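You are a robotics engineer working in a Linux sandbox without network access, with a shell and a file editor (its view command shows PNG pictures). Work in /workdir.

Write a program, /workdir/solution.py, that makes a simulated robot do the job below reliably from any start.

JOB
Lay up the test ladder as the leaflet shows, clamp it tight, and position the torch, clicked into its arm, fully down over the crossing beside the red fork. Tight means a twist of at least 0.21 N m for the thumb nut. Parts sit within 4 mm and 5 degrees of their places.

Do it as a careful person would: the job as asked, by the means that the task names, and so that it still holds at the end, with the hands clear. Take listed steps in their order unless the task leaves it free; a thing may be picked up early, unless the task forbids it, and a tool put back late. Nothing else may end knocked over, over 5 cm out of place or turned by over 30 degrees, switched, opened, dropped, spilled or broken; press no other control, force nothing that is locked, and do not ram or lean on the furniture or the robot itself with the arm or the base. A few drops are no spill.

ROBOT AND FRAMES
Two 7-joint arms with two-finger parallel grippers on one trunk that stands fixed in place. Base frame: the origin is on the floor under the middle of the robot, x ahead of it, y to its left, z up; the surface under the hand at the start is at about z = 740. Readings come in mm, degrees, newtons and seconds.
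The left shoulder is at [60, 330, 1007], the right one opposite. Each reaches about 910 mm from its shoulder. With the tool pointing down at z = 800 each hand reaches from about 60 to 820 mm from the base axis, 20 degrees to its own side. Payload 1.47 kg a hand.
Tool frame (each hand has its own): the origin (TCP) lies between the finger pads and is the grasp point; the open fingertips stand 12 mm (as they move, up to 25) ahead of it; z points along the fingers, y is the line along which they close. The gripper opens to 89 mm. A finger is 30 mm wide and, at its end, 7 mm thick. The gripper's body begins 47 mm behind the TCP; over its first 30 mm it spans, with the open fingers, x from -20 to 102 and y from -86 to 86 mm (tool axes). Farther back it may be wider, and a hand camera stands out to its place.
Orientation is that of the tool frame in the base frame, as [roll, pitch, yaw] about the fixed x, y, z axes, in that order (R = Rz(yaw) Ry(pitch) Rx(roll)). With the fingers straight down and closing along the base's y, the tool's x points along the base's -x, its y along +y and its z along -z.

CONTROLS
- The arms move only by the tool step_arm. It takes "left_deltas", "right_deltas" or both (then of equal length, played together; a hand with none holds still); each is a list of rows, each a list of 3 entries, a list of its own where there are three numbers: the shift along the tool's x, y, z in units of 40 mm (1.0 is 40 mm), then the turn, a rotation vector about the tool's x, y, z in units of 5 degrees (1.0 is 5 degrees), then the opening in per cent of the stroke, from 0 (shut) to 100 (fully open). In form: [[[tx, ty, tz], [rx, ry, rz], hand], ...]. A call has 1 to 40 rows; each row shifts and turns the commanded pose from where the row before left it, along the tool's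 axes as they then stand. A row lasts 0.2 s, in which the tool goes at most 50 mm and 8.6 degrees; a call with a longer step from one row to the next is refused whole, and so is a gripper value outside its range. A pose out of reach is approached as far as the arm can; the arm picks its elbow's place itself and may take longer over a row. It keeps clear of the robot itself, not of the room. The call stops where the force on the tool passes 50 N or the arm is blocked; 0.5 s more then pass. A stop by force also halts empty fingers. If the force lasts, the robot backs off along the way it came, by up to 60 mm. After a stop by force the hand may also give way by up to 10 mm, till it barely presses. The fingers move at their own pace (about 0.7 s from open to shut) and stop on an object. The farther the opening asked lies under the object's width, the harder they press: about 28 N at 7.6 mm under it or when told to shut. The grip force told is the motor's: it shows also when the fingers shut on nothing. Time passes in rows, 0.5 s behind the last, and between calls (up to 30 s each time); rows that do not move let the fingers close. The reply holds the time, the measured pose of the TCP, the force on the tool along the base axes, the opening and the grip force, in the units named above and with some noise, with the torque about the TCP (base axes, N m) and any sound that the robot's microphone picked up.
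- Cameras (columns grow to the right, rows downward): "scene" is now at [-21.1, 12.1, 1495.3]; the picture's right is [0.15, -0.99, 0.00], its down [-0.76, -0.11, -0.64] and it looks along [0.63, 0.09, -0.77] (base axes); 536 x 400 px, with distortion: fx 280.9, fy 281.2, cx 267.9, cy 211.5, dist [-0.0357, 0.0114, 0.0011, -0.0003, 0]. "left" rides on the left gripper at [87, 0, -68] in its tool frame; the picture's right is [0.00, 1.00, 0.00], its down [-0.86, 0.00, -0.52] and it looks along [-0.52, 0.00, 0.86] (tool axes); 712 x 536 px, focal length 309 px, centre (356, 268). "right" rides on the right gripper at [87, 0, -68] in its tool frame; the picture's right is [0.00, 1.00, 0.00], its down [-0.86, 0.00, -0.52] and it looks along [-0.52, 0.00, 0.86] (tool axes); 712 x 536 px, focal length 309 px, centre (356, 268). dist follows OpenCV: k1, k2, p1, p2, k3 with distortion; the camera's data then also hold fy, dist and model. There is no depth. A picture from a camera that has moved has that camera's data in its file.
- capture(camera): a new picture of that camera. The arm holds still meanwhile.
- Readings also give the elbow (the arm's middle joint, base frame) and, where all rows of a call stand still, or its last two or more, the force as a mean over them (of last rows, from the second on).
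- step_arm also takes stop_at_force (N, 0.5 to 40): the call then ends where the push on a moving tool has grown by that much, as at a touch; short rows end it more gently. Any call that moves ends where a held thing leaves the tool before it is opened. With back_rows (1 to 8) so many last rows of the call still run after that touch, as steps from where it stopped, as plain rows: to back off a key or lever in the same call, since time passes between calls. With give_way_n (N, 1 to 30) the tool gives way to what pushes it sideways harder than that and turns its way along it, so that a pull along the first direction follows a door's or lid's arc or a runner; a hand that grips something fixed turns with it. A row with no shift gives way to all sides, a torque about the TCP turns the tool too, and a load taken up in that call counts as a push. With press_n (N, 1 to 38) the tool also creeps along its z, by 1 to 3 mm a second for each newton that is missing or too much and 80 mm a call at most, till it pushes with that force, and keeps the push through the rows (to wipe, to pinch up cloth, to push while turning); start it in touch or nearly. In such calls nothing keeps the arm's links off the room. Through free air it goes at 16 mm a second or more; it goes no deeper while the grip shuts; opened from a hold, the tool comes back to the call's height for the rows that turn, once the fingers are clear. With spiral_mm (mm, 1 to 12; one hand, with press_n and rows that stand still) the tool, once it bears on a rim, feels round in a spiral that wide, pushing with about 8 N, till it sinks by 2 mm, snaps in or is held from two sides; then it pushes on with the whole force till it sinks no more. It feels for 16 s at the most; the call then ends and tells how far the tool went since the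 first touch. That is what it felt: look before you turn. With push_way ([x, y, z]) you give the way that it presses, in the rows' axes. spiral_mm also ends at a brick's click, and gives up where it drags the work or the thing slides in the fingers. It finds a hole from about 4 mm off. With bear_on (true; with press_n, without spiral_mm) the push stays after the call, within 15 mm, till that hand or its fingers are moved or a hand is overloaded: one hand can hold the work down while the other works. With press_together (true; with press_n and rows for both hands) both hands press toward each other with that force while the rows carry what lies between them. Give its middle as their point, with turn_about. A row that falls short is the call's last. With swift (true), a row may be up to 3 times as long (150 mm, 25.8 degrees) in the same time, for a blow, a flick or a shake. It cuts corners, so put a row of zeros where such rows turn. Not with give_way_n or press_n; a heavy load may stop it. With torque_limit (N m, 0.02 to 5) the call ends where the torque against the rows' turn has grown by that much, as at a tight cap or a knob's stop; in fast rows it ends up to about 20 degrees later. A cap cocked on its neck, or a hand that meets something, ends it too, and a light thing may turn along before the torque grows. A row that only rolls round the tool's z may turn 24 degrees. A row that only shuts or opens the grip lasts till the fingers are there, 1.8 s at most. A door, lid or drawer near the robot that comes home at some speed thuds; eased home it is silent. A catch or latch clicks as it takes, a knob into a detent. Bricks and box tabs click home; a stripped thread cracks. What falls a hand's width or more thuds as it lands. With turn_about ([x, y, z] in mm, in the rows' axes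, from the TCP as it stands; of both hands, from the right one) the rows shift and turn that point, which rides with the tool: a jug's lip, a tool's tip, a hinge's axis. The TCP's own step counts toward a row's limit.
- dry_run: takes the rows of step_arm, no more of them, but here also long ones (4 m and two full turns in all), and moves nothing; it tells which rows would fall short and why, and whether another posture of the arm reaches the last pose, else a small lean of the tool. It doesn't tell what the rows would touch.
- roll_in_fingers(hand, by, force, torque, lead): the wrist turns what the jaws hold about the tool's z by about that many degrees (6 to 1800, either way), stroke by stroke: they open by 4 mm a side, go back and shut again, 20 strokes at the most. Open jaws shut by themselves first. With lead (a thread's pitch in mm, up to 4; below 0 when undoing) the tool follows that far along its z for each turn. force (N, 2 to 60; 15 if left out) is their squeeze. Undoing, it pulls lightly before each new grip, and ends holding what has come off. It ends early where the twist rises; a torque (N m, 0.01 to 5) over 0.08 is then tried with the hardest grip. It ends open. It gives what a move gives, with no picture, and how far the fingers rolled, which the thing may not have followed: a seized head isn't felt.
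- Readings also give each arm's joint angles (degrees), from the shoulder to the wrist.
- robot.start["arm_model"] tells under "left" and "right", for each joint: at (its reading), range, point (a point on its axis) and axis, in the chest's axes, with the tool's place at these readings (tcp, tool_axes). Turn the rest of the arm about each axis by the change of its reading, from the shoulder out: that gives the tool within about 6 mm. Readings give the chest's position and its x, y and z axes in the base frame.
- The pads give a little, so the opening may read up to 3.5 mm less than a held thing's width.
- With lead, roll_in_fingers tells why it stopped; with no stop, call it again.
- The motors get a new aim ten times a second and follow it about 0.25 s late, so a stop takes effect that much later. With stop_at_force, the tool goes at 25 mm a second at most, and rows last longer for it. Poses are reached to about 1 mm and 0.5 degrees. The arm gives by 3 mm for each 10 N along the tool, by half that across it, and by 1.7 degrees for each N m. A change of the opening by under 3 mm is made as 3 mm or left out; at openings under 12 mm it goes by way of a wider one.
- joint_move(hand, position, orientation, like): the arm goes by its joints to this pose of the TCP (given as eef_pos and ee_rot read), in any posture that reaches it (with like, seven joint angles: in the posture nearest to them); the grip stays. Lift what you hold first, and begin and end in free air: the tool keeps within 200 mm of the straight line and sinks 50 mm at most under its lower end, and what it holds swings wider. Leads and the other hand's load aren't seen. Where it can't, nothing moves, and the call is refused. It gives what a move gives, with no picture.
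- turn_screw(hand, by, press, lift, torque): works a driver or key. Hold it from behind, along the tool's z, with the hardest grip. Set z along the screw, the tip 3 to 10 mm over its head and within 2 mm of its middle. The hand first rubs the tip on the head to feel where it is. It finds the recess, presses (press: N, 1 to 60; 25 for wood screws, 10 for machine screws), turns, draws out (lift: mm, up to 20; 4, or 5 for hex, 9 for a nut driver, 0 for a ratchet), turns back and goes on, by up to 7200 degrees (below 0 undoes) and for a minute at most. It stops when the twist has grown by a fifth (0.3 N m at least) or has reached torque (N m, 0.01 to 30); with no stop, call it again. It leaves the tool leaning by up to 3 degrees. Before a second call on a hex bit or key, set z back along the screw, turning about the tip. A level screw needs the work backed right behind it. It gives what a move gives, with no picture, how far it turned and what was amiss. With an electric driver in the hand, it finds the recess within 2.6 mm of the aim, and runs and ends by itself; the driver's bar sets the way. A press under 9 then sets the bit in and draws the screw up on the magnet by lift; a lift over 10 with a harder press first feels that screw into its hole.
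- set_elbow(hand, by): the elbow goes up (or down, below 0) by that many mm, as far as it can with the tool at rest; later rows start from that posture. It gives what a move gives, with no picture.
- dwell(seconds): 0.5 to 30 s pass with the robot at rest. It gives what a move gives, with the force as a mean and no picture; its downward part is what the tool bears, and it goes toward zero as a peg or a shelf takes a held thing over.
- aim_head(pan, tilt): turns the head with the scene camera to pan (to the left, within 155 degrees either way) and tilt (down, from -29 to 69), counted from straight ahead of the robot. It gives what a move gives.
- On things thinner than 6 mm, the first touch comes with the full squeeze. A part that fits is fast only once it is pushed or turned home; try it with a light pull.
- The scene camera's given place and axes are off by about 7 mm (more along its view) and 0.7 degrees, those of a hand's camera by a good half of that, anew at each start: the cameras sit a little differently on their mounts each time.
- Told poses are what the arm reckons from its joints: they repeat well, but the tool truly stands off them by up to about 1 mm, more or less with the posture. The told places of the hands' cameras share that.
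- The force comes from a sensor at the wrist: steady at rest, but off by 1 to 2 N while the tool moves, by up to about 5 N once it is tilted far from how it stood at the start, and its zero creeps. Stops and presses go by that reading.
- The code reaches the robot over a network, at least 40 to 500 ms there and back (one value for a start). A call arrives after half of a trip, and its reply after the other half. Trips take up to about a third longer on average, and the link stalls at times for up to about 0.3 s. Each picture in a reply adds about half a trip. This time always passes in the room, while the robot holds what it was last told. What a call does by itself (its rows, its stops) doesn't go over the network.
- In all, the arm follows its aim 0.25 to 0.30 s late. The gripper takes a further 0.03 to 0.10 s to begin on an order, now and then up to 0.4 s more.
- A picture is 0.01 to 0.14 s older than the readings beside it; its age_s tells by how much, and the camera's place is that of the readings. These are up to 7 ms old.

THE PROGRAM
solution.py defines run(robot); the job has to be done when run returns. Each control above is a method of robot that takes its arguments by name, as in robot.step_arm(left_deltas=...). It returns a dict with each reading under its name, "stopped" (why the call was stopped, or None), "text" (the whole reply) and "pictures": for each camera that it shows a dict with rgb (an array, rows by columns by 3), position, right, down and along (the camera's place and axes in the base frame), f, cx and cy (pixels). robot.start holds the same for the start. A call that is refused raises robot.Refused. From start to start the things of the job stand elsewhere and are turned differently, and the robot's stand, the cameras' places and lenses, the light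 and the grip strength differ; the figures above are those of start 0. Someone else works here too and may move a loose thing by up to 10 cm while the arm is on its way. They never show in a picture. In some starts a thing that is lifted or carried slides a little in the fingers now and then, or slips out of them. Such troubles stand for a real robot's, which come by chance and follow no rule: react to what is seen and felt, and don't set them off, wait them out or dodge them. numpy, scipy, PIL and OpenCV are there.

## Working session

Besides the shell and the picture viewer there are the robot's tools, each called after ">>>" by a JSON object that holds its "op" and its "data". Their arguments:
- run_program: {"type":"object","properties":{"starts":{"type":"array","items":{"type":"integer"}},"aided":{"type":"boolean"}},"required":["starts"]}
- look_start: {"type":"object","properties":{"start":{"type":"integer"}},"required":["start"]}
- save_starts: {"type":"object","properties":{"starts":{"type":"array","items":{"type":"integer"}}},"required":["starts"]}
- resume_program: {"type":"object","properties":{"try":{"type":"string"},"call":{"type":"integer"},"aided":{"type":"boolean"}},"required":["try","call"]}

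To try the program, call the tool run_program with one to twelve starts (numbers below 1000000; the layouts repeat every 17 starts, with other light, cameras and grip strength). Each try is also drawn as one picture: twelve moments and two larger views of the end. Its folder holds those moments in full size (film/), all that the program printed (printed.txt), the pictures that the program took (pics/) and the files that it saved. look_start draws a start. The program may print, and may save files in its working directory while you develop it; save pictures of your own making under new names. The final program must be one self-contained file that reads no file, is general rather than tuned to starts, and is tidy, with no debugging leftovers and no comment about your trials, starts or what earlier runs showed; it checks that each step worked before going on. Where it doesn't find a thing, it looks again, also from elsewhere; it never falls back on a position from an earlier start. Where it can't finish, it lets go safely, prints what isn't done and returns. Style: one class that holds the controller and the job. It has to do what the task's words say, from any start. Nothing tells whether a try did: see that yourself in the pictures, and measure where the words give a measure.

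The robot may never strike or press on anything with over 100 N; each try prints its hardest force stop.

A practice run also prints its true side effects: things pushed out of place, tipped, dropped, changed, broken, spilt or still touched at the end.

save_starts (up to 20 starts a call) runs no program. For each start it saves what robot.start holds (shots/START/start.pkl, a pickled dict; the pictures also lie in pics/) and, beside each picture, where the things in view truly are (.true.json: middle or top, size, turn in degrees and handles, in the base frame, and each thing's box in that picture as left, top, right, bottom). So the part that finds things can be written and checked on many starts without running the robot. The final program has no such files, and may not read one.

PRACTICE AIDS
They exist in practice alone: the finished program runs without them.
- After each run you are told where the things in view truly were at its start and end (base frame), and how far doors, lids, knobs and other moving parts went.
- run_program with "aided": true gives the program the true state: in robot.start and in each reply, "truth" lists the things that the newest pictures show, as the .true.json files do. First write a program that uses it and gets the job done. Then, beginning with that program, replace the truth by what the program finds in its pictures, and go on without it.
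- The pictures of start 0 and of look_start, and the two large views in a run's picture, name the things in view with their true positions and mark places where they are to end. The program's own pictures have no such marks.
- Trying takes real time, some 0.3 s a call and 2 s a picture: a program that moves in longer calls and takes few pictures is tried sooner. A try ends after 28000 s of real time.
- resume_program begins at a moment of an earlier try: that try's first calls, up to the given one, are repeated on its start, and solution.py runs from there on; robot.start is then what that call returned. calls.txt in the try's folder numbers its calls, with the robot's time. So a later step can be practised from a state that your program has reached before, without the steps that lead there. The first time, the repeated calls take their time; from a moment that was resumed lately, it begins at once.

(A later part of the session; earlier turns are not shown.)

>>> {"op": "run_program", "data": {"starts": [20,26,33,17,19,21,22,24,27,29], "aided": true}}

```text
start 20: the program ran to its end; ended at 1407 s after 714 calls; force stops 0; side effects: none; picture: runs/032_start20/film.png
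truly, at the start (base frame, mm): locating pin middle [605.0, 459.0, 758.0], turned -123.0 degrees; locating pin middle [669.0, 675.0, 763.0], turned -57.0 degrees; locating pin middle [650.0, 356.0, 763.0], turned -100.0 degrees; locating pin middle [597.0, 598.0, 763.0], turned -54.0 degrees; long curved bar middle [490.0, 965.0, 759.0], turned 0.0 degrees; short curved bar middle [429.0, 1047.0, 747.0], turned -170.0 degrees; ladder rung middle [322.0, 265.0, 752.0], turned -6.0 degrees; ladder rung middle [379.0, 146.0, 756.0], turned 3.0 degrees; ladder rung middle [412.0, 147.0, 756.0], turned -4.0 degrees; ladder rung middle [447.0, 158.0, 756.0], turned 3.0 degrees; ladder rung middle [491.0, 155.0, 756.0], turned -3.0 degrees; ladder rung middle [527.0, 155.0, 756.0], turned -4.0 degrees; ladder rung middle [685.0, 242.0, 744.0], turned -32.0 degrees; clamp strap middle [490.0, 846.0, 757.0], turned 0.0 degrees; thumb nut middle [472.0, 544.0, 768.0], turned 123.0 degrees; thumb nut middle [522.0, 640.0, 768.0], turned 53.0 degrees
truly, at the end (base frame, mm): locating pin middle [494.0, 464.0, 767.0], turned -164.0 degrees; locating pin middle [436.0, 681.0, 767.0], turned -47.0 degrees; locating pin middle [436.0, 478.0, 767.0], turned -89.0 degrees; locating pin middle [494.0, 696.0, 767.0], turned -106.0 degrees; long curved bar middle [508.0, 580.0, 767.0], turned 90.0 degrees; short curved bar middle [422.0, 580.0, 767.0], turned -90.0 degrees; ladder rung middle [459.0, 708.0, 778.0], turned -74.0 degrees; ladder rung middle [459.0, 451.0, 778.0], turned 74.0 degrees; ladder rung middle [470.0, 493.0, 778.0], turned 79.0 degrees; ladder rung middle [477.0, 624.0, 778.0], turned 96.0 degrees; ladder rung middle [479.0, 580.0, 778.0], turned 90.0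 degrees; ladder rung middle [477.0, 536.0, 778.0], turned 85.0 degrees; ladder rung middle [471.0, 668.0, 778.0], turned 101.0 degrees; clamp strap middle [463.0, 581.0, 787.0], turned -90.0 degrees; thumb nut middle [448.0, 417.0, 800.0], turned 78.0 degrees; thumb nut middle [448.0, 743.0, 800.0], turned 71.0 degrees
Setback: there is no clear way for a pin
Setback: there is no clear way for a pin
Setback: there is no clear way for a pin
Setback: there is no clear way for a pin
Setback: the left hand was stopped: stopped in row 3 (left hand): the held thing left the tool; the commanded pose is now the measured one
The job is done.

start 26: the program ran to its end; ended at 1562 s after 851 calls; force stops 0; side effects: none; picture: runs/032_start26/film.png
truly, at the start (base frame, mm): locating pin middle [652.0, 584.0, 763.0], turned -77.0 degrees; locating pin middle [555.0, 687.0, 763.0], turned -101.0 degrees; locating pin middle [547.0, 529.0, 763.0], turned 4.0 degrees; locating pin middle [591.0, 283.0, 763.0], turned -126.0 degrees; long curved bar middle [447.0, 1023.0, 747.0], turned 155.0 degrees; short curved bar middle [408.0, 874.0, 757.0], turned -2.0 degrees; ladder rung middle [262.0, 130.0, 753.0], turned -9.0 degrees; ladder rung middle [320.0, 215.0, 752.0], turned -8.0 degrees; ladder rung middle [363.0, 138.0, 756.0], turned 2.0 degrees; ladder rung middle [406.0, 115.0, 756.0], turned 0.0 degrees; ladder rung middle [434.0, 110.0, 756.0], turned -1.0 degrees; ladder rung middle [477.0, 109.0, 756.0], turned 2.0 degrees; ladder rung middle [632.0, 176.0, 744.0], turned 30.0 degrees; clamp strap middle [440.0, 796.0, 757.0], turned 0.0 degrees; thumb nut middle [452.0, 377.0, 768.0], turned 45.0 degrees; thumb nut middle [470.0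, 586.0, 768.0], turned 98.0 degrees
truly, at the end (base frame, mm): locating pin middle [386.0, 429.0, 767.0], turned -15.0 degrees; locating pin middle [386.0, 631.0, 767.0], turned 89.0 degrees; locating pin middle [444.0, 414.0, 767.0], turned -139.0 degrees; long curved bar middle [459.0, 531.0, 767.0], turned -90.0 degrees; short curved bar middle [371.0, 530.0, 767.0], turned -90.0 degrees; ladder rung middle [411.0, 401.0, 778.0], turned 73.0 degrees; ladder rung middle [410.0, 660.0, 778.0], turned 106.0 degrees; ladder rung middle [421.0, 618.0, 778.0], turned 101.0 degrees; ladder rung middle [429.0, 531.0, 778.0], turned 90.0 degrees; ladder rung middle [426.0, 487.0, 778.0], turned 84.0 degrees; ladder rung middle [420.0, 443.0, 778.0], turned 79.0 degrees; ladder rung middle [427.0, 573.0, 778.0], turned 95.0 degrees; clamp strap middle [414.0, 530.0, 787.0], turned -90.0 degrees; thumb nut middle [398.0, 693.0, 800.0], turned 57.0 degrees; thumb nut middle [398.0, 367.0, 800.0], turned -14.0 degrees; tacking torch middle [464.0, 435.0, 862.0], turned -97.0 degrees
Setback: the left hand was stopped: stopped in row 22 (left hand): the held thing left the tool; the commanded pose is now the measured one
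Setback: the left hand was stopped: stopped in row 6 (left hand): the held thing left the tool; the commanded pose is now the measured one
Setback: the left hand fell short of its goal
Setback: the left hand was stopped: stopped in row 6 (left hand): the held thing left the tool; the commanded pose is now the measured one
Setback: the left hand was stopped: stopped in row 4 (left hand): the held thing left the tool; the commanded pose is now the measured one
Setback: a torch would not go into its seat
The job is done.

start 33: the program ran to its end; ended at 1288 s after 638 calls; force stops 0; side effects: none; picture: runs/032_start33/film.png
truly, at the start (base frame, mm): locating pin middle [648.0, 215.0, 763.0], turned -42.0 degrees; locating pin middle [668.0, 438.0, 763.0], turned 1.0 degrees; locating pin middle [655.0, 318.0, 763.0], turned 60.0 degrees; locating pin middle [298.0, 322.0, 763.0], turned 136.0 degrees; long curved bar middle [451.0, 788.0, 753.0], turned -160.0 degrees; short curved bar middle [440.0, 658.0, 759.0], turned 0.0 degrees; ladder rung middle [245.0, -105.0, 744.0], turned -180.0 degrees; ladder rung middle [322.0, -73.0, 756.0], turned -4.0 degrees; ladder rung middle [359.0, -4.0, 753.0], turned -1.0 degrees; ladder rung middle [408.0, -100.0, 756.0], turned -1.0 degrees; ladder rung middle [439.0, -12.0, 754.0], turned 3.0 degrees; ladder rung middle [472.0, -85.0, 756.0], turned -7.0 degrees; ladder rung middle [582.0, -7.0, 744.0], turned 2.0 degrees; clamp strap middle [440.0, 596.0, 757.0], turned 0.0 degrees; thumb nut middle [465.0, 317.0, 768.0], turned -114.0 degrees; thumb nut middle [458.0, -18.0, 754.0], turned 132.0 degrees
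truly, at the end (base frame, mm): locating pin middle [444.0, 214.0, 767.0], turned 107.0 degrees; locating pin middle [386.0, 430.0, 767.0], turned -82.0 degrees; locating pin middle [386.0, 229.0, 767.0], turned -33.0 degrees; locating pin middle [444.0, 446.0, 767.0], turned 159.0 degrees; long curved bar middle [459.0, 330.0, 767.0], turned -90.0 degrees; short curved bar middle [372.0, 330.0, 767.0], turned -90.0 degrees; ladder rung middle [410.0, 201.0, 778.0], turned -107.0 degrees; ladder rung middle [426.0, 287.0, 778.0], turned 84.0 degrees; ladder rung middle [410.0, 460.0, 778.0], turned 107.0 degrees; ladder rung middle [419.0, 243.0, 778.0], turned 79.0 degrees; ladder rung middle [420.0, 417.0, 778.0], turned 101.0 degrees; ladder rung middle [428.0, 330.0, 778.0], turned 90.0 degrees; ladder rung middle [427.0, 374.0, 778.0], turned 95.0 degrees; clamp strap middle [413.0, 330.0, 787.0], turned -90.0 degrees; thumb nut middle [398.0, 493.0, 800.0], turned -61.0 degrees; thumb nut middle [398.0, 167.0, 800.0], turned 101.0 degrees
Setback: the left hand was stopped: stopped in row 5 (left hand): the held thing left the tool; the commanded pose is now the measured one
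The job is done.

start 17: the program ran to its end; ended at 1831 s after 758 calls; force stops 0; side effects: none; picture: runs/032_start17/film.png
truly, at the start (base frame, mm): locating pin middle [704.0, 116.0, 758.0], turned -125.0 degrees; locating pin middle [769.0, 289.0, 763.0], turned 152.0 degrees; locating pin middle [699.0, 292.0, 763.0], turned -24.0 degrees; locating pin middle [693.0, -60.0, 763.0], turned 153.0 degrees; long curved bar middle [602.0, 541.0, 747.0], turned 169.0 degrees; short curved bar middle [590.0, 408.0, 759.0], turned 0.0 degrees; ladder rung middle [420.0, -339.0, 756.0], turned 5.0 degrees; ladder rung middle [470.0, -343.0, 756.0], turned 9.0 degrees; ladder rung middle [515.0, -337.0, 756.0], turned -5.0 degrees; ladder rung middle [548.0, -318.0, 756.0], turned -1.0 degrees; ladder rung middle [586.0, -318.0, 756.0], turned -10.0 degrees; ladder rung middle [722.0, -252.0, 744.0], turned -15.0 degrees; ladder rung middle [784.0, -204.0, 744.0], turned -2.0 degrees; clamp strap middle [590.0, 346.0, 757.0], turned 0.0 degrees; thumb nut middle [598.0, 24.0, 768.0], turned 118.0 degrees; thumb nut middle [718.0, 67.0, 767.0], turned 43.0 degrees
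truly, at the end (base frame, mm): locating pin middle [536.0, 181.0, 767.0], turned 138.0 degrees; locating pin middle [594.0, 195.0, 767.0], turned -41.0 degrees; long curved bar middle [609.0, 78.0, 767.0], turned -90.0 degrees; short curved bar middle [521.0, 79.0, 767.0], turned -90.0 degrees; ladder rung middle [575.0, 37.0, 778.0], turned 85.0 degrees; ladder rung middle [559.0, -50.0, 778.0], turned 73.0 degrees; ladder rung middle [578.0, 79.0, 778.0], turned 90.0 degrees; ladder rung middle [559.0, 208.0, 778.0], turned 106.0 degrees; ladder rung middle [576.0, 124.0, 778.0], turned 95.0 degrees; ladder rung middle [569.0, 166.0, 778.0], turned -79.0 degrees; ladder rung middle [571.0, -7.0, 778.0], turned -101.0 degrees; clamp strap middle [563.0, 80.0, 787.0], turned -90.0 degrees; thumb nut middle [548.0, 243.0, 800.0], turned 24.0 degrees; thumb nut middle [548.0, -83.0, 800.0], turned -34.0 degrees; tacking torch middle [615.0, -17.0, 862.0], turned -77.0 degrees; jig carriage middle [634.0, -183.0, 857.0], slid to 40.0 (shut 0.0, open 40.0)
truly, parts that move: jig carriage slides from 0 (shut) to 40 (open) mm: 40 at the start, 40 to 40 on the way, 40 at the end
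Setback: the left hand was stopped: stopped in row 9 (left hand): the held thing left the tool; the commanded pose is now the measured one
Setback: the left hand fell short of its goal
Setback: the left hand fell short of its goal
Setback: the left hand fell short of its goal
Setback: the right hand was stopped: stopped in row 5 (right hand): the held thing left the tool; the commanded pose is now the measured one
The job is done.

start 19: the program ran to its end; ended at 1291 s after 596 calls; force stops 0; side effects: none; picture: runs/032_start19/film.png
truly, at the start (base frame, mm): locating pin middle [653.0, 292.0, 763.0], turned 61.0 degrees; locating pin middle [655.0, 100.0, 758.0], turned -57.0 degrees; locating pin middle [714.0, 312.0, 763.0], turned 24.0 degrees; locating pin middle [739.0, 66.0, 763.0], turned -93.0 degrees; long curved bar middle [516.0, 580.0, 752.0], turned -10.0 degrees; short curved bar middle [540.0, 458.0, 759.0], turned 0.0 degrees; ladder rung middle [376.0, -275.0, 756.0], turned -3.0 degrees; ladder rung middle [416.0, -282.0, 756.0], turned 4.0 degrees; ladder rung middle [457.0, -298.0, 756.0], turned -2.0 degrees; ladder rung middle [497.0, -300.0, 756.0], turned -2.0 degrees; ladder rung middle [540.0, -284.0, 756.0], turned 3.0 degrees; ladder rung middle [578.0, -276.0, 756.0], turned 1.0 degrees; ladder rung middle [700.0, -170.0, 744.0], turned 12.0 degrees; clamp strap middle [540.0, 396.0, 757.0], turned 0.0 degrees; thumb nut middle [587.0, 380.0, 748.0], turned 65.0 degrees; thumb nut middle [535.0, 264.0, 768.0], turned 70.0 degrees
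truly, at the end (base frame, mm): locating pin middle [544.0, 245.0, 767.0], turned 57.0 degrees; locating pin middle [486.0, 29.0, 767.0], turned -150.0 degrees; locating pin middle [485.0, 231.0, 767.0], turned 7.0 degrees; long curved bar middle [558.0, 129.0, 767.0], turned -90.0 degrees; short curved bar middle [471.0, 129.0, 767.0], turned -90.0 degrees; ladder rung middle [509.0, 0.0, 778.0], turned 74.0 degrees; ladder rung middle [527.0, 129.0, 778.0], turned -90.0 degrees; ladder rung middle [520.0, 43.0, 778.0], turned 79.0 degrees; ladder rung middle [526.0, 86.0, 778.0], turned 85.0 degrees; ladder rung middle [518.0, 217.0, 778.0], turned 101.0 degrees; ladder rung middle [511.0, 259.0, 778.0], turned 106.0 degrees; ladder rung middle [525.0, 173.0, 778.0], turned -85.0 degrees; clamp strap middle [513.0, 129.0, 787.0], turned -90.0 degrees; thumb nut middle [498.0, 293.0, 800.0], turned 30.0 degrees; thumb nut middle [498.0, -33.0, 800.0], turned 31.0 degrees; tacking torch middle [564.0, 34.0, 862.0], turned -92.0 degrees
The job is done.

start 21: the program ran to its end; ended at 1392 s after 645 calls; force stops 0; side effects: none; picture: runs/032_start21/film.png
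truly, at the start (base frame, mm): locating pin middle [673.0, 574.0, 763.0], turned 43.0 degrees; locating pin middle [600.0, 164.0, 763.0], turned 84.0 degrees; locating pin middle [315.0, 132.0, 747.0], turned 91.0 degrees; locating pin middle [460.0, 349.0, 763.0], turned -115.0 degrees; long curved bar middle [490.0, 515.0, 759.0], turned 0.0 degrees; short curved bar middle [490.0, 458.0, 759.0], turned 0.0 degrees; ladder rung middle [336.0, -286.0, 756.0], turned 6.0 degrees; ladder rung middle [370.0, -274.0, 756.0], turned 2.0 degrees; ladder rung middle [411.0, -300.0, 756.0], turned -7.0 degrees; ladder rung middle [449.0, -282.0, 756.0], turned 2.0 degrees; ladder rung middle [481.0, -258.0, 756.0], turned -2.0 degrees; ladder rung middle [643.0, -272.0, 744.0], turned -26.0 degrees; ladder rung middle [529.0, -302.0, 756.0], turned 5.0 degrees; clamp strap middle [490.0, 396.0, 757.0], turned 0.0 degrees; thumb nut middle [475.0, 114.0, 768.0], turned 104.0 degrees; thumb nut middle [401.0, -36.0, 768.0], turned 136.0 degrees
truly, at the end (base frame, mm): locating pin middle [435.0, 29.0, 767.0], turned -70.0 degrees; locating pin middle [436.0, 231.0, 767.0], turned 66.0 degrees; locating pin middle [494.0, 14.0, 767.0], turned -122.0 degrees; locating pin middle [495.0, 246.0, 767.0], turned -41.0 degrees; long curved bar middle [509.0, 129.0, 767.0], turned -90.0 degrees; short curved bar middle [421.0, 130.0, 767.0], turned -90.0 degrees; ladder rung middle [470.0, 43.0, 778.0], turned 79.0 degrees; ladder rung middle [477.0, 174.0, 778.0], turned 95.0 degrees; ladder rung middle [479.0, 130.0, 778.0], turned 90.0 degrees; ladder rung middle [470.0, 217.0, 778.0], turned 101.0 degrees; ladder rung middle [460.0, 260.0, 778.0], turned 106.0 degrees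; ladder rung middle [460.0, 1.0, 778.0], turned 73.0 degrees; ladder rung middle [475.0, 87.0, 778.0], turned 84.0 degrees; clamp strap middle [464.0, 130.0, 787.0], turned -90.0 degrees; thumb nut middle [448.0, 293.0, 800.0], turned 56.0 degrees; thumb nut middle [448.0, -33.0, 800.0], turned 75.0 degrees
Setback: the left hand fell short of its goal
Setback: the left hand fell short of its goal
The job is done.

start 22: the program ran to its end; ended at 1319 s after 596 calls; force stops 0; side effects: none; picture: runs/032_start22/film.png
truly, at the start (base frame, mm): locating pin middle [400.0, 350.0, 763.0], turned -169.0 degrees; locating pin middle [595.0, 346.0, 763.0], turned -165.0 degrees; locating pin middle [614.0, 22.0, 763.0], turned -180.0 degrees; locating pin middle [542.0, 224.0, 763.0], turned -91.0 degrees; long curved bar middle [456.0, 578.0, 756.0], turned -165.0 degrees; short curved bar middle [440.0, 458.0, 759.0], turned 0.0 degrees; ladder rung middle [273.0, -277.0, 756.0], turned -9.0 degrees; ladder rung middle [326.0, -259.0, 756.0], turned 3.0 degrees; ladder rung middle [359.0, -305.0, 756.0], turned 1.0 degrees; ladder rung middle [397.0, -204.0, 753.0], turned 4.0 degrees; ladder rung middle [547.0, -275.0, 744.0], turned -7.0 degrees; ladder rung middle [455.0, -289.0, 756.0], turned -20.0 degrees; ladder rung middle [606.0, -243.0, 744.0], turned 20.0 degrees; clamp strap middle [440.0, 396.0, 757.0], turned 0.0 degrees; thumb nut middle [271.0, 76.0, 748.0], turned 68.0 degrees; thumb nut middle [386.0, 246.0, 768.0], turned -112.0 degrees
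truly, at the end (base frame, mm): locating pin middle [386.0, 231.0, 767.0], turned 142.0 degrees; locating pin middle [444.0, 14.0, 767.0], turned 94.0 degrees; locating pin middle [386.0, 29.0, 767.0], turned 69.0 degrees; locating pin middle [444.0, 245.0, 767.0], turned -15.0 degrees; long curved bar middle [458.0, 130.0, 767.0], turned -90.0 degrees; short curved bar middle [371.0, 129.0, 767.0], turned -90.0 degrees; ladder rung middle [408.0, 0.0, 778.0], turned 73.0 degrees; ladder rung middle [419.0, 217.0, 778.0], turned 101.0 degrees; ladder rung middle [418.0, 43.0, 778.0], turned 79.0 degrees; ladder rung middle [408.0, 258.0, 778.0], turned 107.0 degrees; ladder rung middle [425.0, 86.0, 778.0], turned 85.0 degrees; ladder rung middle [427.0, 129.0, 778.0], turned 90.0 degrees; ladder rung middle [425.0, 173.0, 778.0], turned 95.0 degrees; clamp strap middle [413.0, 130.0, 787.0], turned -90.0 degrees; thumb nut middle [398.0, 293.0, 800.0], turned 95.0 degrees; thumb nut middle [398.0, -33.0, 800.0], turned 84.0 degrees
The job is done.

start 24: the program ran to its end; ended at 2058 s after 1138 calls; force stops 0; side effects: none; picture: runs/032_start24/film.png
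truly, at the start (base frame, mm): locating pin middle [555.0, 308.0, 758.0], turned -122.0 degrees; locating pin middle [664.0, 8.0, 763.0], turned 178.0 degrees; locating pin middle [595.0, -157.0, 763.0], turned 175.0 degrees; locating pin middle [275.0, 123.0, 763.0], turned -82.0 degrees; long curved bar middle [430.0, 532.0, 759.0], turned -175.0 degrees; short curved bar middle [440.0, 458.0, 759.0], turned 0.0 degrees; ladder rung middle [279.0, -259.0, 756.0], turned -8.0 degrees; ladder rung middle [325.0, -290.0, 756.0], turned -4.0 degrees; ladder rung middle [366.0, -264.0, 756.0], turned -5.0 degrees; ladder rung middle [398.0, -264.0, 756.0], turned -1.0 degrees; ladder rung middle [436.0, -288.0, 756.0], turned 4.0 degrees; ladder rung middle [476.0, -297.0, 756.0], turned 5.0 degrees; ladder rung middle [561.0, -276.0, 744.0], turned -10.0 degrees; clamp strap middle [440.0, 396.0, 757.0], turned 0.0 degrees; thumb nut middle [395.0, 7.0, 768.0], turned 46.0 degrees; thumb nut middle [375.0, 79.0, 768.0], turned -143.0 degrees
truly, at the end (base frame, mm): locating pin middle [386.0, 29.0, 767.0], turned 122.0 degrees; locating pin middle [444.0, 14.0, 767.0], turned 145.0 degrees; locating pin middle [386.0, 231.0, 767.0], turned 70.0 degrees; locating pin middle [444.0, 245.0, 767.0], turned -72.0 degrees; long curved bar middle [459.0, 130.0, 767.0], turned -90.0 degrees; short curved bar middle [372.0, 129.0, 767.0], turned -90.0 degrees; ladder rung middle [426.0, 173.0, 778.0], turned 96.0 degrees; ladder rung middle [419.0, 42.0, 778.0], turned 79.0 degrees; ladder rung middle [419.0, 216.0, 778.0], turned 101.0 degrees; ladder rung middle [409.0, 259.0, 778.0], turned 106.0 degrees; ladder rung middle [427.0, 130.0, 778.0], turned 90.0 degrees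; ladder rung middle [425.0, 86.0, 778.0], turned 85.0 degrees; ladder rung middle [408.0, 0.0, 778.0], turned 73.0 degrees; clamp strap middle [413.0, 129.0, 787.0], turned -90.0 degrees; thumb nut middle [398.0, 293.0, 800.0], turned -69.0 degrees; thumb nut middle [398.0, -33.0, 800.0], turned -153.0 degrees
Setback: the left hand has no clear way
Setback: a pin was not found
The job is done.

start 27: the program ran to its end; ended at 1244 s after 650 calls; force stops 0; side effects: none; picture: runs/032_start27/film.png
truly, at the start (base frame, mm): locating pin middle [599.0, 156.0, 763.0], turned 153.0 degrees; locating pin middle [343.0, 105.0, 763.0], turned -24.0 degrees; locating pin middle [698.0, 284.0, 763.0], turned -173.0 degrees; long curved bar middle [490.0, 515.0, 759.0], turned 0.0 degrees; short curved bar middle [490.0, 458.0, 759.0], turned 0.0 degrees; ladder rung middle [326.0, -256.0, 756.0], turned -2.0 degrees; ladder rung middle [372.0, -258.0, 756.0], turned -7.0 degrees; ladder rung middle [408.0, -284.0, 756.0], turned 0.0 degrees; ladder rung middle [444.0, -292.0, 756.0], turned -5.0 degrees; ladder rung middle [489.0, -282.0, 756.0], turned 6.0 degrees; ladder rung middle [619.0, -257.0, 744.0], turned -2.0 degrees; ladder rung middle [538.0, -287.0, 756.0], turned -11.0 degrees; clamp strap middle [490.0, 396.0, 757.0], turned 0.0 degrees; thumb nut middle [474.0, 50.0, 768.0], turned -155.0 degrees; thumb nut middle [464.0, 216.0, 768.0], turned 151.0 degrees; tacking torch middle [635.0, -20.0, 837.0], turned -90.0 degrees
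truly, at the end (base frame, mm): locating pin middle [436.0, 230.0, 767.0], turned -18.0 degrees; locating pin middle [494.0, 14.0, 767.0], turned -130.0 degrees; locating pin middle [436.0, 29.0, 767.0], turned -4.0 degrees; long curved bar middle [508.0, 130.0, 767.0], turned -90.0 degrees; short curved bar middle [422.0, 129.0, 767.0], turned -90.0 degrees; ladder rung middle [469.0, 217.0, 778.0], turned 101.0 degrees; ladder rung middle [458.0, 258.0, 778.0], turned 106.0 degrees; ladder rung middle [475.0, 86.0, 778.0], turned 84.0 degrees; ladder rung middle [470.0, 44.0, 778.0], turned 79.0 degrees; ladder rung middle [477.0, 130.0, 778.0], turned 90.0 degrees; ladder rung middle [475.0, 173.0, 778.0], turned 96.0 degrees; ladder rung middle [459.0, 1.0, 778.0], turned 74.0 degrees; clamp strap middle [463.0, 129.0, 787.0], turned -90.0 degrees; thumb nut middle [448.0, -33.0, 800.0], turned -162.0 degrees; thumb nut middle [448.0, 293.0, 800.0], turned 166.0 degrees; tacking torch middle [513.0, 34.0, 862.0], turned -100.0 degrees
truly, parts that move: jig arm slides from 0 (shut) to 100 (open) mm: 0 at the start, 0 to 62.4 on the way, 62.3 at the end; jig mast turns from 0 (shut) to 110 (open) degrees: 0 at the start, 0 to 0 on the way, 0 at the end; jig carriage slides from 0 (shut) to 40 (open) mm: -0 at the start, -0 to -0 on the way, -0 at the end
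Setback: the left hand was stopped: stopped in row 4 (left hand): the held thing left the tool; the commanded pose is now the measured one
The job is done.

start 29: the program ran to its end; ended at 1301 s after 713 calls; force stops 0; side effects: none; picture: runs/032_start29/film.png
truly, at the start (base frame, mm): locating pin middle [654.0, 48.0, 763.0], turned 145.0 degrees; locating pin middle [715.0, 193.0, 763.0], turned -136.0 degrees; locating pin middle [714.0, 38.0, 763.0], turned 81.0 degrees; locating pin middle [653.0, 181.0, 763.0], turned 94.0 degrees; long curved bar middle [623.0, 474.0, 754.0], turned 175.0 degrees; short curved bar middle [540.0, 358.0, 759.0], turned 0.0 degrees; ladder rung middle [381.0, -369.0, 756.0], turned 5.0 degrees; ladder rung middle [425.0, -377.0, 756.0], turned -4.0 degrees; ladder rung middle [458.0, -378.0, 756.0], turned 0.0 degrees; ladder rung middle [498.0, -379.0, 756.0], turned -1.0 degrees; ladder rung middle [538.0, -394.0, 756.0], turned -4.0 degrees; ladder rung middle [567.0, -394.0, 756.0], turned 1.0 degrees; ladder rung middle [658.0, -387.0, 744.0], turned 161.0 degrees; clamp strap middle [540.0, 297.0, 757.0], turned 0.0 degrees; thumb nut middle [559.0, 44.0, 768.0], turned 94.0 degrees; thumb nut middle [378.0, -7.0, 748.0], turned -32.0 degrees
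truly, at the end (base frame, mm): locating pin middle [486.0, 131.0, 767.0], turned 147.0 degrees; locating pin middle [486.0, -72.0, 767.0], turned 168.0 degrees; locating pin middle [544.0, 145.0, 767.0], turned 178.0 degrees; long curved bar middle [558.0, 29.0, 767.0], turned -90.0 degrees; short curved bar middle [471.0, 29.0, 767.0], turned -90.0 degrees; ladder rung middle [525.0, 74.0, 778.0], turned 96.0 degrees; ladder rung middle [508.0, -100.0, 778.0], turned 74.0 degrees; ladder rung middle [519.0, 117.0, 778.0], turned 101.0 degrees; ladder rung middle [508.0, 160.0, 778.0], turned 107.0 degrees; ladder rung middle [520.0, -57.0, 778.0], turned 79.0 degrees; ladder rung middle [528.0, 30.0, 778.0], turned 90.0 degrees; ladder rung middle [526.0, -13.0, 778.0], turned -96.0 degrees; clamp strap middle [512.0, 31.0, 787.0], turned -90.0 degrees; thumb nut middle [498.0, 193.0, 800.0], turned 116.0 degrees; thumb nut middle [498.0, -133.0, 800.0], turned -83.0 degrees; tacking torch middle [563.0, -66.0, 862.0], turned -82.0 degrees
truly, parts that move: jig arm slides from 0 (shut) to 100 (open) mm: 0 at the start, 0 to 59.7 on the way, 59.7 at the end; jig mast turns from 0 (shut) to 110 (open) degrees: 0 at the start, 0 to 0 on the way, 0 at the end; jig carriage slides from 0 (shut) to 40 (open) mm: -0 at the start, -0 to -0 on the way, -0 at the end
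Setback: the left hand fell short of its goal
Setback: the left hand was stopped: stopped in row 6 (left hand): the held thing left the tool; the commanded pose is now the measured one
Setback: the right hand was stopped: stopped in row 5 (right hand): the held thing left the tool; the commanded pose is now the measured one
The job is done.
```

```bash
cd /workdir; cat an.py; python3 an.py 032 2>&1 | cut -c1-210 | head -150
```

```text
"""Anomalies of runs: an.py RUN..."""
import sys,re,glob
for run in sys.argv[1:]:
  for d in sorted(glob.glob(f'runs/{run}*/log.txt'),key=lambda f:int(re.search(r'start(\d+)',f).group(1))):
    L=open(d).read().split('\n'); print('==',d.split('/')[1],L[-2][:60]); last=''; prev=None; first=True
    for l in L:
        l=re.sub(r'\.0\b','',l).replace(', ',',').replace('true-own','T'); l=re.sub(r' t=\d+ cpu=\d+','',l)
        if l.startswith(' '): continue
        if ' PLAN ' in l: last=l; continue
        bad=any(w in l for w in('SETBACK','IMPROVISE','NUDGE','nudged','thud')) or 'Error' in l[:30] or 'NOT CONF' in l or 'EASED' in l or ('detect' in l and (not first or 'missing {}' not in l))
        if 'detect' in l and first: l=l[:22]+l[l.index('missing'):]; first=False
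        m=re.search(r'T \[(.*?)\] tilt (\d+)',l)
        if m and (max(abs(float(x)) for x in m.group(1).split(','))>3.2): bad=True
        m=re.search(r'sc ([\d.]+)',l)
        if m and float(m.group(1))<.58: bad=True
        if bad:
            key=re.sub(r'[\d.\-]+','',l)
            if key==prev and 'SETBACK' in l: continue
            prev=key
            if last: print('  ',last[:130].replace('PLAN ','')); last=''
            print('     ',l.replace('RuntimeError: ','! ')[:135])
== 032_start17 [758 t=1830 cpu=106] END ['torch[21.0, -97.0, 861.0]z[-0.0, 
   [152] pin[99,-141,763]z[0,-0,1]->[-0,-115,767] l C25 [t24 g26 c12] [t24 g24 c9 d0]
      [165] SETBACK the left hand was stopped: stopped in row 9 (left hand): the held thing left the tool; the commanded pose is now the meas
      [174] detect 2 views: pin[-66,-42,765]z[0.57,0.82,-0.01]0.65 missing {}
   [174] pin[110,36,757]z[0.71,-0.16,0.69]->[-0,-115,767] l C51 [t4 g26 c11] [t45 g24 c25 d7]
      [204] detect 2 views: pin[-66,-41,768]z[0.55,0.84,-0]0.88 missing {}
   [225] long bar[4,447,747]z[-0.98,0.2,0]->[29,0,767] l C48 [t8 g20 c15] [t8 g19 c24 d0]
      [259] SETBACK the left hand fell short of its goal < move ease_in ease_in deliver carry_out
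   [270] long bar[4,445,747]z[-0.98,0.2,0]->[29,0,767] l C53 [t8 g20 c16] [t8 g19 c28 d0]
      [302] SETBACK the left hand fell short of its goal < move travel travel put_back step
      [316] detect 2 views: long bar[5,433,749]z[-0.98,0.19,-0.05]0.83 missing {}
      [316] NUDGE long bar[5,433,749]z[-0.98,0.19,-0.05] gap 20 way [0,25,0] left [29,428,771] [0.07,0.04,-1]
      [329] confirm strap[-5,276,747]z[1,-0.03,-0.04] sc 0.68 moved 18.7 [329,326] T [0.6,5.2,9.8] tilt 0 yaw 0
      [329] detect 2 views: long bar[6,458,743]z[-0.98,0.21,0.02]0.66 missing {}
      [335] confirm short bar[-9,340,759]z[1,0.01,-0] sc 0.88 moved 5 [332,335] T [3.8,0.8,0.3] tilt 0 yaw 0
      [335] detect 2 views: long bar[5,458,747]z[-0.98,0.21,0]0.97 missing {}
   [335] long bar[5,458,747]z[-0.98,0.21,0]->[29,0,767] l C32 [t0 g28 c4] [t0 g19 c28 d0]
      [353] EASED 0.2726339514171059
   [515] rung[190,-284,744]z[0.04,1,0]->[-25,-87,778] r C65 [t28 g22 c23] [t30 g18 c17 d0]
      [531] in hand T [-2.3,-6.8,-9.5] tilt 10 yaw -107 gap 8 x [-0.88,0.09,-0.46]
      [532] SETBACK the right hand was stopped: stopped in row 5 (right hand): the held thing left the tool; the commanded pose is now the me
      [540] NOT CONFIRMED torch[141,-150,837]z[-0,0,1] sc 0.59 moved 20 [537,540] 
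      [540] detect 2 views: rung[-24,-95,786]z[0.94,-0.31,-0.12]0.80 torch[144,-152,831]z[0.19,-0.07,0.98]0.59 missing {}
   [576] strap[-5,276,747]z[1,-0.03,-0.04]->[-16,0,787] l C42 [t2 g36 c9] [t0 g33 c0 d0]
      [595] EASED 0.271845346941177
   [615] nut[-172,39,749]z[-0,-0,1]->[-46,163,808] l C13 [t0 g42 c5] [t0 g39 c0 d0]
      [634] EASED -1.1535624608948183
   [640] nut[124,-12,766]z[0,-0,1]->[-46,-163,808] l C7 [t8 g42 c4] [t8 g39 c2 d0]
      [658] EASED 1.0978379854914238
   [713] torch[144,-152,831]z[0.19,-0.07,0.98]->[20,-97,903] r C16 [t21 g44 c4] [t30 g44 c7 d-0]
      [719] NOT CONFIRMED torch[144,-152,831]z[0.19,-0.07,0.98] sc -0.19 moved 19.1 [716,719] 
      [725] detect 2 views: torch[141,-151,839]z[-0,0,1]0.90 missing {}
== 032_start19 [596 t=1291 cpu=68] END ['torch[20.0, -96.0, 861.0]z[-0.0, 0
   [194] long bar[-32,465,749]z[0.99,-0.15,0.03]->[29,0,767] l C35 [t12 g28 c6] [t0 g19 c27 d0]
      [213] EASED 0.5735626907949154
   [462] nut[-171,59,749]z[0,0,1]->[-46,-163,808] l C7 [t8 g42 c4] [t8 g39 c2 d0]
      [468] NOT CONFIRMED nut[-171,59,749]z[0,0,1] sc 0.46 moved 0.2 [465,468] T [-13.8,-61.1,-0.1] tilt 0 yaw 70
      [474] detect 2 views: nut[-187,-2,749]z[-0,-0,1]0.81 missing {}
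== 032_start20 [714 t=1406 cpu=136] END ['torch[20.0, -96.0, 861.0]z[-0.0, 
   [152] pin[155,-225,763]z[0,-0,1]->[-58,-101,767] l C11 [t0 g26 c4] [t0 g24 c1 d0]
      [158] SETBACK there is no clear way for a pin < approach carry_out carry_out work_on advance
   [219] pin[117,-481,763]z[-0,-0,1]->[-0,-115,767] l C3 [t0 g26 c0] [t0 g24 c3 d0]
      [236] EASED -0.15758895497992853
      [249] detect 2 views: long bar[-3,400,759]z[1,0,0]0.95 missing {}
      [249] NUDGE long bar[-3,400,759]z[1,0,0] gap 20 way [-108,-63,0] left [-157,376,781] [0,0,-1]
      [262] detect 2 views: long bar[-119,304,759]z[-1,0.08,0]0.90 missing {}
   [262] long bar[-119,304,759]z[-1,0.08,0]->[29,0,767] l C39 [t0 g20 c12] [t0 g19 c24 d0]
      [268] confirm long bar[-109,305,763]z[-1,0.03,-0.06] sc 0.78 moved 33.9 [265,268] T [-9.3,0.2,-1.2] tilt 132 yaw -2
   [268] long bar[-109,305,763]z[-1,0.03,-0.06] ASIDE->[4,-560,747] l C129 [t24 g28 c28] [t30 g19 c23 d6]
      [274] confirm long bar[-107,305,763]z[-1,0.03,-0.05] sc 0.78 moved 2.1 [271,274] T [-11.2,0.4,-1.8] tilt 132 yaw -2
      [284] in hand T [-11.3,0.6,-3] tilt 175 yaw -1 gap 14.8 x [0.98,-0.1,0.18]
   [291] long bar[-6,-559,747]z[-1,0,-0]->[29,0,767] l C26 [t0 g28 c2] [t0 g19 c25 d0]
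      [310] EASED -0.6881125396174639
      [322] detect 2 views: short bar[-62,455,747]z[-0.99,-0.17,-0]0.96 missing {}
      [322] NUDGE short bar[-62,455,747]z[-0.99,-0.17,-0] gap 20 way [-95,0,0] left [-187,450,769] [0.02,0.14,-0.99]
      [335] detect 2 views: short bar[-158,457,747]z[-0.98,-0.18,-0]0.96 missing {}
   [335] short bar[-158,457,747]z[-0.98,-0.18,-0]->[-61,0,767] l C70 [t13 g20 c32] [t13 g19 c23 d0]
      [341] confirm short bar[-159,455,754]z[-0.98,-0.19,0.03] sc 0.86 moved 9.8 [338,341] T [0,1.3,-6.6] tilt 0 yaw -170
      [346] SETBACK the left hand was stopped: stopped in row 3 (left hand): the held thing left the tool; the commanded pose is now the meas
      [354] detect 2 views: short bar[-110,472,749]z[-0.97,-0.26,0.02]0.89 missing {}
      [360] detect 2 views: short bar[-159,462,749]z[-0.99,-0.14,0.02]0.88 missing {}
   [548] strap[-3,282,757]z[1,0,-0]->[-16,0,787] l C9 [t12 g36 c5] [t12 g33 c3 d0]
      [568] EASED 2.3763616467781503
   [586] nut[116,-441,749]z[-0,-0,1]->[-46,163,808] l C1 [t0 g42 c1] [t0 g39 c0 d0]
      [593] confirm nut[118,-440,749]z[0,-0,1] sc 0.55 moved 1.7 [590,593] T [-2.4,-0.1,-0.9] tilt 0 yaw 27
      [609] NOT CONFIRMED nut[-46,163,808]z[0,0,1]S sc 0.63 moved 6.4 [606,609] T [-1,-1,-3.3] tilt 0 yaw 99
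      [615] detect 2 views: nut[-46,163,809]z[-0,0,1]S0.72 missing {}
== 032_start21 [645 t=1392 cpu=67] END ['torch[20.0, -96.0, 861.0]z[0.0, 0.
   [199] pin[-180,2,747]z[-1,-0.02,0.01]->[-0,-115,767] r C68 [t54 g26 c33] [t36 g24 c14 d4]
      [218] EASED -0.48457863497321796
   [246] short bar[-5,339,759]z[1,0,-0]->[-61,0,767] l C27 [t0 g28 c2] [t0 g19 c25 d0]
      [264] EASED 0.6704898383258069
   [386] rung[-157,-416,756]z[0.1,-1,0]->[-25,-87,778] r C7 [t30 g22 c6] [t0 g18 c1 d0]
      [408] confirm rung[-25,-87,780]z[0.98,-0.19,-0]S sc 0.85 moved 2.6 [405,408] T [1.7,-0.9,-3.5] tilt 45 yaw 79
   [445] strap[-5,282,757]z[1,0,-0]->[-16,0,787] l C4 [t0 g36 c2] [t0 g33 c2 d0]
      [481] SETBACK the left hand fell short of its goal < move ease_in ease_in deliver carry_out
      [483] SETBACK the left hand fell short of its goal < move travel travel put_back step
== 032_start22 [596 t=1319 cpu=78] END ['torch[21.0, -96.0, 861.0]z[-0.0, 0
   [185] pin[151,215,763]z[-0,0,1]->[-0,-115,767] l C1 [t0 g26 c0] [t0 g24 c1 d0]
      [202] EASED -0.1367718659798811
   [208] long bar[16,434,759]z[-0.96,-0.27,0.03]->[29,0,767] l C29 [t13 g28 c5] [t0 g19 c24 d0]
      [214] confirm long bar[11,433,759]z[-0.97,-0.25,0.03] sc 0.83 moved 6.6 [211,214] T [4.7,1.9,-1.1] tilt 9 yaw -165
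      [222] in hand T [-0,5.2,-1.2] tilt 1 yaw -90 gap 14.5 x [0.01,1,-0.01]
      [229] EASED 1.2617781973626734
   [465] nut[-173,-54,749]z[0,0,1]->[-46,163,808] l C10 [t8 g42 c6] [t8 g39 c3 d0]
      [472] NOT CONFIRMED nut[-173,-54,749]z[0,0,1] sc 0.48 moved 0.7 [468,472] T [-11.5,29.1,-0.1] tilt 0 yaw 68
      [479] detect 2 views: nut[-185,-25,749]z[-0,-0,1]0.83 missing {}
== 032_start24 [1138 t=2058 cpu=395] END ['torch[20.0, -96.0, 861.0]z[-0.0,
   [177] pin[109,178,758]z[0.76,0.06,0.65]->[-58,-101,767] l C51 [t13 g26 c5] [t36 g24 c25 d4]
      [205] detect 2 views: missing {'pin': 1}
      [211] detect 4 views: missing {'pin': 1}
      [223] detect 4 views: pin[-166,-147,759]z[-0.8,-0.2,-0.57]0.63 missing {}
      [223] IMPROVISE pin[-166,-147,759]z[-0.8,-0.2,-0.57] True
      [223] IMPROVISE pin[-166,-147,759]z[-0.8,-0.2,-0.57] True
      [223] IMPROVISE pin[-166,-147,759]z[-0.8,-0.2,-0.57] True
      [223] IMPROVISE pin[-166,-147,759]z[-0.8,-0.2,-0.57] True
      [246] IMPROVISE pin[-166,-147,759]z[-0.8,-0.2,-0.57] True
   [246] pin[-166,-147,759]z[-0.8,-0.2,-0.57] ASIDE->[-140,-240,747] l C171 [t64 g26 c32] [t23 g24 c12 d0]
      [250] SETBACK the left hand has no clear way < travel travel hover approach carry_out
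      [278] confirm nut[-173,-141,752]z[0.2,0.13,0.97] sc 0.73 moved 8.1 [278,275] T [1.2,1.2,-4.8] tilt 0 yaw -58
      [278] detect 2 views: pin[-173,-149,747]z[0,-0,1]0.80 missing {}
   [303] pin[-173,-149,747]z[0,-0,1]->[-0,-115,767] r C10 [t12 g26 c3] [t12 g24 c6 d0]
      [309] NOT CONFIRMED pin[-173,-149,747]z[0,-0,1] sc 0.10 moved 16 [306,309] T [115.6,49.1,3.2] tilt 0 yaw 122
      [315] detect 2 views: missing {'pin': 1}
      [321] detect 4 views: missing {'pin': 1}
      [334] detect 4 views: missing {'pin': 1}
      [384] detect 16 views: missing {'pin': 1}
      [421] detect 12 views: missing {'pin': 1}
      [459] confirm rung[-77,-393,762]z[0.08,1,0] sc 0.79 moved 7 [453,450] T [-1.7,-0,-7.3] tilt 0 yaw -5
      [459] detect 12 views: missing {'pin': 1}
      [498] detect 12 views: missing {'pin': 1}
      [538] detect 12 views: missing {'pin': 1}
      [538] SETBACK a pin was not found < search_bench advance step step logged
      [553] detect 4 views: pin[-172,-89,747]z[-0,0,1]0.64 missing {}
      [560] detect 2 views: missing {'pin': 1}
      [566] detect 4 views: missing {'pin': 1}
      [578] detect 4 views: missing {'pin': 1}
      [628] confirm nut[-170,-21,751]z[-0.23,-0.06,0.97] sc 0.73 moved 7.5 [584,581] T [-0.4,1.3,-3.9] tilt 0 yaw -77
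      [628] detect 16 views: missing {'pin': 1}
      [665] detect 12 views: missing {'pin': 1}
      [703] detect 12 views: pin[219,-123,763]z[0,-0,1]0.88 missing {}
      [703] IMPROVISE pin[219,-123,763]z[0,-0,1] True
   [703] pin[219,-123,763]z[0,-0,1] ASIDE->[-44,-500,763] r C95 [t6 g26 c28] [t6 g24 c1 d0]
      [711] IMPROVISE pin[219,-123,763]z[-0,-0,1] True
== 032_start26 [851 t=1562 cpu=94] END ['torch[19.0, -95.0, 861.0]z[0.0, -0
   [110] pin[110,157,763]z[-0,-0,1]->[-0,115,767] l C0 [t0 g26 c0] [t0 g24 c0 d0]
      [129] EASED 0.11057025605862236
   [135] pin[102,-1,763]z[0,0,1]->[-58,101,767] l C1 [t0 g26 c0] [t0 g24 c1 d0]
      [152] EASED -0.02509445266991861
   [179] pin[147,-246,763]z[0,0,1]->[-0,-115,767] l C65 [t28 g26 c33] [t28 g18 c18 d4]
      [194]    step_arm stopped: stopped in row 22 (left hand): the held thing left the tool; the commanded pose is now the measured one hear
      [194] SETBACK the left hand was stopped: stopped in row 22 (left hand): the held thing left the tool; the commanded pose is now the mea
      [203] detect 2 views: pin[-27,-92,765]z[0.75,0.66,0.05]0.82 missing {}
   [203] pin[-27,-92,765]z[0.75,0.66,0.05]->[-0,-115,767] l C77 [t25 g26 c7] [t62 g24 c60 d7]
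      [217] SETBACK the left hand was stopped: stopped in row 6 (left hand): the held thing left the tool; the commanded pose is now the meas
      [225] detect 2 views: pin[-27,-89,766]z[0.68,0.73,0.07]0.83 missing {}
   [225] pin[-27,-89,766]z[0.68,0.73,0.07]->[-0,-115,767] l C70 [t24 g26 c6] [t62 g24 c59 d7]
      [253] detect 2 views: long bar[-5,480,747]z[-0.91,0.42,0]1.01 missing {}
      [253] NUDGE long bar[-5,480,747]z[-0.91,0.42,0] gap 0 way [-95,0,0] left [-9,477,783] [0.56,0.32,-0.77]
      [268] detect 2 views: long bar[-97,483,747]z[-0.91,0.4,0]1.00 missing {}
   [274] long bar[-96,482,747]z[-0.92,0.4,-0.01] ASIDE->[4,-540,747] l C96 [t11 g28 c13] [t20 g24 c11 d3]
      [280] confirm long bar[-91,480,747]z[-0.92,0.39,-0] sc 0.95 moved 8.4 [277,280] T [-6.1,2.1,0] tilt 0 yaw 156
      [290] in hand T [-5.1,-0.2,0.6] tilt 6 yaw 179 gap 14.8 x [1,-0,-0]
   [297] long bar[-2,-540,747]z[-1,0.02,0]->[29,0,767] l C26 [t0 g28 c2] [t0 g19 c25 d0]
      [315] EASED 0.03435031038293346
   [511] strap[-5,282,757]z[1,-0,0]->[-16,0,787] l C4 [t0 g36 c1] [t0 g33 c3 d0]
      [525] in hand T [-0.5,0.9,-4.1] tilt 1 yaw -90 gap 22.4 x [0,-1,-0]
      [550] SETBACK the left hand fell short of its goal < move ease_in ease_in deliver carry_out
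      [552] SETBACK the left hand was stopped: stopped in row 6 (left hand): the held thing left the tool; the commanded pose is now the meas
      [560] detect 2 views: strap[20,-7,792]z[0.2,-0.97,0.11]0.75 missing {}
```

```bash
cd /workdir; python3 an.py 032 2>&1 | cut -c1-210 | tail -n +151
```

```text
   [572] strap[20,-7,792]z[0.2,-0.97,0.11]->[-16,0,787] l C41 [t42 g30 c19] [t12 g33 c5 d0]
      [590] EASED 2.393524645137404
   [608] nut[116,-440,749]z[0,-0,1]->[-46,163,808] l C1 [t0 g42 c0] [t0 g39 c0 d0]
      [626] EASED -1.4537892537368862
   [632] nut[165,-458,749]z[0,-0,1]->[-46,-163,808] l C5 [t8 g42 c2] [t8 g39 c3 d0]
      [645] SETBACK the left hand was stopped: stopped in row 4 (left hand): the held thing left the tool; the commanded pose is now the meas
      [653] detect 2 views: nut[146,-458,751]z[-0.48,-0.29,0.83]0.77 missing {}
      [665] confirm nut[-46,163,808]z[0,0,1]S sc 0.56 moved 0.8 [656,659,662,665] T [-0.7,-0.1,-0.3] tilt 0 yaw 76
   [748] torch[141,-150,837]z[0,0,1]->[19,-96,903] l C0 [t0 g44 c0] [t0 g44 c0 d0]
      [791] EASED 19.94767463505616
      [792] SETBACK a torch would not go into its seat < deliver carry_out carry_out work_on mount_torch
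      [795] in hand T [1.6,-1.8,-20.3] tilt 2 yaw -86 gap 28.8 x [-0.54,0.84,0]
== 032_start27 [650 t=1244 cpu=73] END ['torch[19.0, -96.0, 861.0]z[0.0, 0.
   [152] pin[-151,-25,763]z[-0,0,1]->[-58,101,767] l C5 [t0 g26 c3] [t0 g24 c2 d0]
      [169] EASED -0.3241118366496494
   [198] pin[203,154,763]z[-0,0,1]->[-0,-115,767] l C11 [t0 g26 c0] [t0 g24 c3 d0]
      [217] EASED 0.14274021348921906
   [441] strap[-6,282,757]z[1,-0,-0]->[-16,0,787] l C3 [t0 g36 c1] [t0 g33 c2 d0]
      [474] confirm rung[-16,-0,780]z[1,0,-0]S sc 0.79 moved 1.5 [465,468,471,474] T [0,0.3,-3.4] tilt 0 yaw 90
   [474] nut[-171,20,749]z[-0,-0,1]->[-46,163,808] l C9 [t8 g42 c7] [t8 g39 c2 d0]
      [495] NOT CONFIRMED nut[-46,163,808]z[0,0,1]S sc 0.76 moved 5.2 [492,495] T [1.1,-0.5,-2.4] tilt 0 yaw -168
      [501] detect 2 views: nut[-48,164,811]z[0.21,-0.03,0.98]0.73 missing {}
   [501] nut[-48,164,811]z[0.21,-0.03,0.98]->[-46,163,808] l C3 [t12 g42 c3] [t0 g39 c0 d0]
      [507] confirm nut[-47,163,810]z[0.23,0.11,0.97] sc 0.75 moved 3.7 [504,507] T [1.7,0.1,-3.9] tilt 0 yaw -168
      [512] SETBACK the left hand was stopped: stopped in row 4 (left hand): the held thing left the tool; the commanded pose is now the meas
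      [520] detect 2 views: nut[-47,163,808]z[0,-0,1]S0.79 missing {}
      [532] confirm rung[-18,-43,780]z[1,-0.1,0]S sc 0.88 moved 0.5 [523,526,529,532] T [0.2,-0.7,-3.3] tilt 0 yaw 84
      [532] NOT CONFIRMED nut[-47,163,808]z[0,-0,1]S sc 0.56 moved 9.8 [523,526,529,532] T [1.6,-1.5,-9.5] tilt 0 yaw -171
      [538] detect 2 views: nut[-47,164,809]z[0,0,1]S0.72 missing {}
== 032_start29 [713 t=1301 cpu=71] END ['torch[19.0, -96.0, 861.0]z[0.0, -0
   [137] pin[110,18,763]z[-0,-0,1]->[-58,101,767] l C2 [t0 g26 c0] [t0 g24 c1 d0]
      [154] EASED 0.14546926827006246
   [203] long bar[76,431,760]z[-1,0.08,0]->[29,0,767] l C32 [t25 g28 c8] [t0 g19 c24 d0]
      [209] confirm long bar[69,431,760]z[-1,0.09,-0] sc 0.79 moved 7.7 [206,209] T [7.7,0.2,0.8] tilt 23 yaw 175
      [217] in hand T [0.1,7.7,0.2] tilt 0 yaw -89 gap 14.4 x [0.01,1,-0]
      [236] EASED 1.1985213969123834
   [435] strap[-5,282,757]z[1,0,-0]->[-16,0,787] l C10 [t0 g36 c2] [t0 g33 c0 d0]
      [451] in hand T [-1.2,-0.2,-6.3] tilt 2 yaw -90 gap 22.8 x [0,-1,0]
      [475] SETBACK the left hand fell short of its goal < move ease_in ease_in deliver carry_out
      [477] SETBACK the left hand was stopped: stopped in row 6 (left hand): the held thing left the tool; the commanded pose is now the meas
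      [485] detect 2 views: strap[14,-10,791]z[-0.17,-0.98,0.07]0.75 missing {}
      [498] NOT CONFIRMED pin[1,-116,767]z[0,0,1]S sc 0.13 moved 0.9 [488,491,495,498] T [0.1,0.1,-0.9] tilt 0 yaw 66
      [504] detect 2 views: pin[-1,-115,768]z[0,0,1]S0.87 missing {}
   [504] strap[14,-10,791]z[-0.17,-0.98,0.07]->[-16,0,787] r C9 [t18 g36 c4] [t12 g33 c3 d0]
      [518] SETBACK the right hand was stopped: stopped in row 5 (right hand): the held thing left the tool; the commanded pose is now the me
      [527] detect 2 views: strap[-17,-40,792]z[-0.06,-1,0.04]0.76 missing {}
      [540] confirm pin[-60,101,767]z[0,-0,1]S sc 0.64 moved 0.9 [530,533,537,540] T [3.4,0.4,-0.7] tilt 0 yaw 147
== 032_start33 [638 t=1288 cpu=101] END ['torch[20.0, -96.0, 862.0]z[0.0, -
   [153] pin[205,-114,763]z[0,-0,1]->[-58,-101,767] l C8 [t12 g26 c2] [t12 g24 c4 d0]
      [166] SETBACK the left hand was stopped: stopped in row 5 (left hand): the held thing left the tool; the commanded pose is now the meas
      [174] detect 2 views: pin[149,-105,766]z[-0.99,-0.14,0.01]0.69 missing {}
   [396] rung[-198,-434,744]z[0.01,-1,0]->[-35,-129,778] l C40 [t0 g22 c6] [t15 g12 c20 d3]
      [411] in hand T [0.9,-0.3,-3.3] tilt 164 yaw -107 gap 8.1 x [0.96,-0.29,-0]
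   [464] nut[-77,-501,749]z[0,-0,1]->[-46,163,808] l C0 [t0 g42 c0] [t0 g39 c0 d0]
      [481] EASED 1.3106068715721904
      [494] detect 2 views: nut[17,-346,757]z[-0.14,0.11,-0.98]0.74 missing {}
   [494] nut[17,-346,757]z[-0.14,0.11,-0.98] ASIDE->[-28,-500,756] r C178 [t64 g42 c44] [t34 g39 c8 d0]
      [500] NOT CONFIRMED nut[17,-346,757]z[-0.14,0.11,-0.98] sc 0.38 moved 6.9 [497,500] T [-2.5,-1.4,-6.2] tilt 56 yaw 133
      [508] detect 2 views: nut[16,-346,757]z[-0.11,0.17,-0.98]0.68 missing {}
      [514] detect 2 views: nut[15,-347,754]z[0.53,0.59,0.61]0.70 missing {}
```

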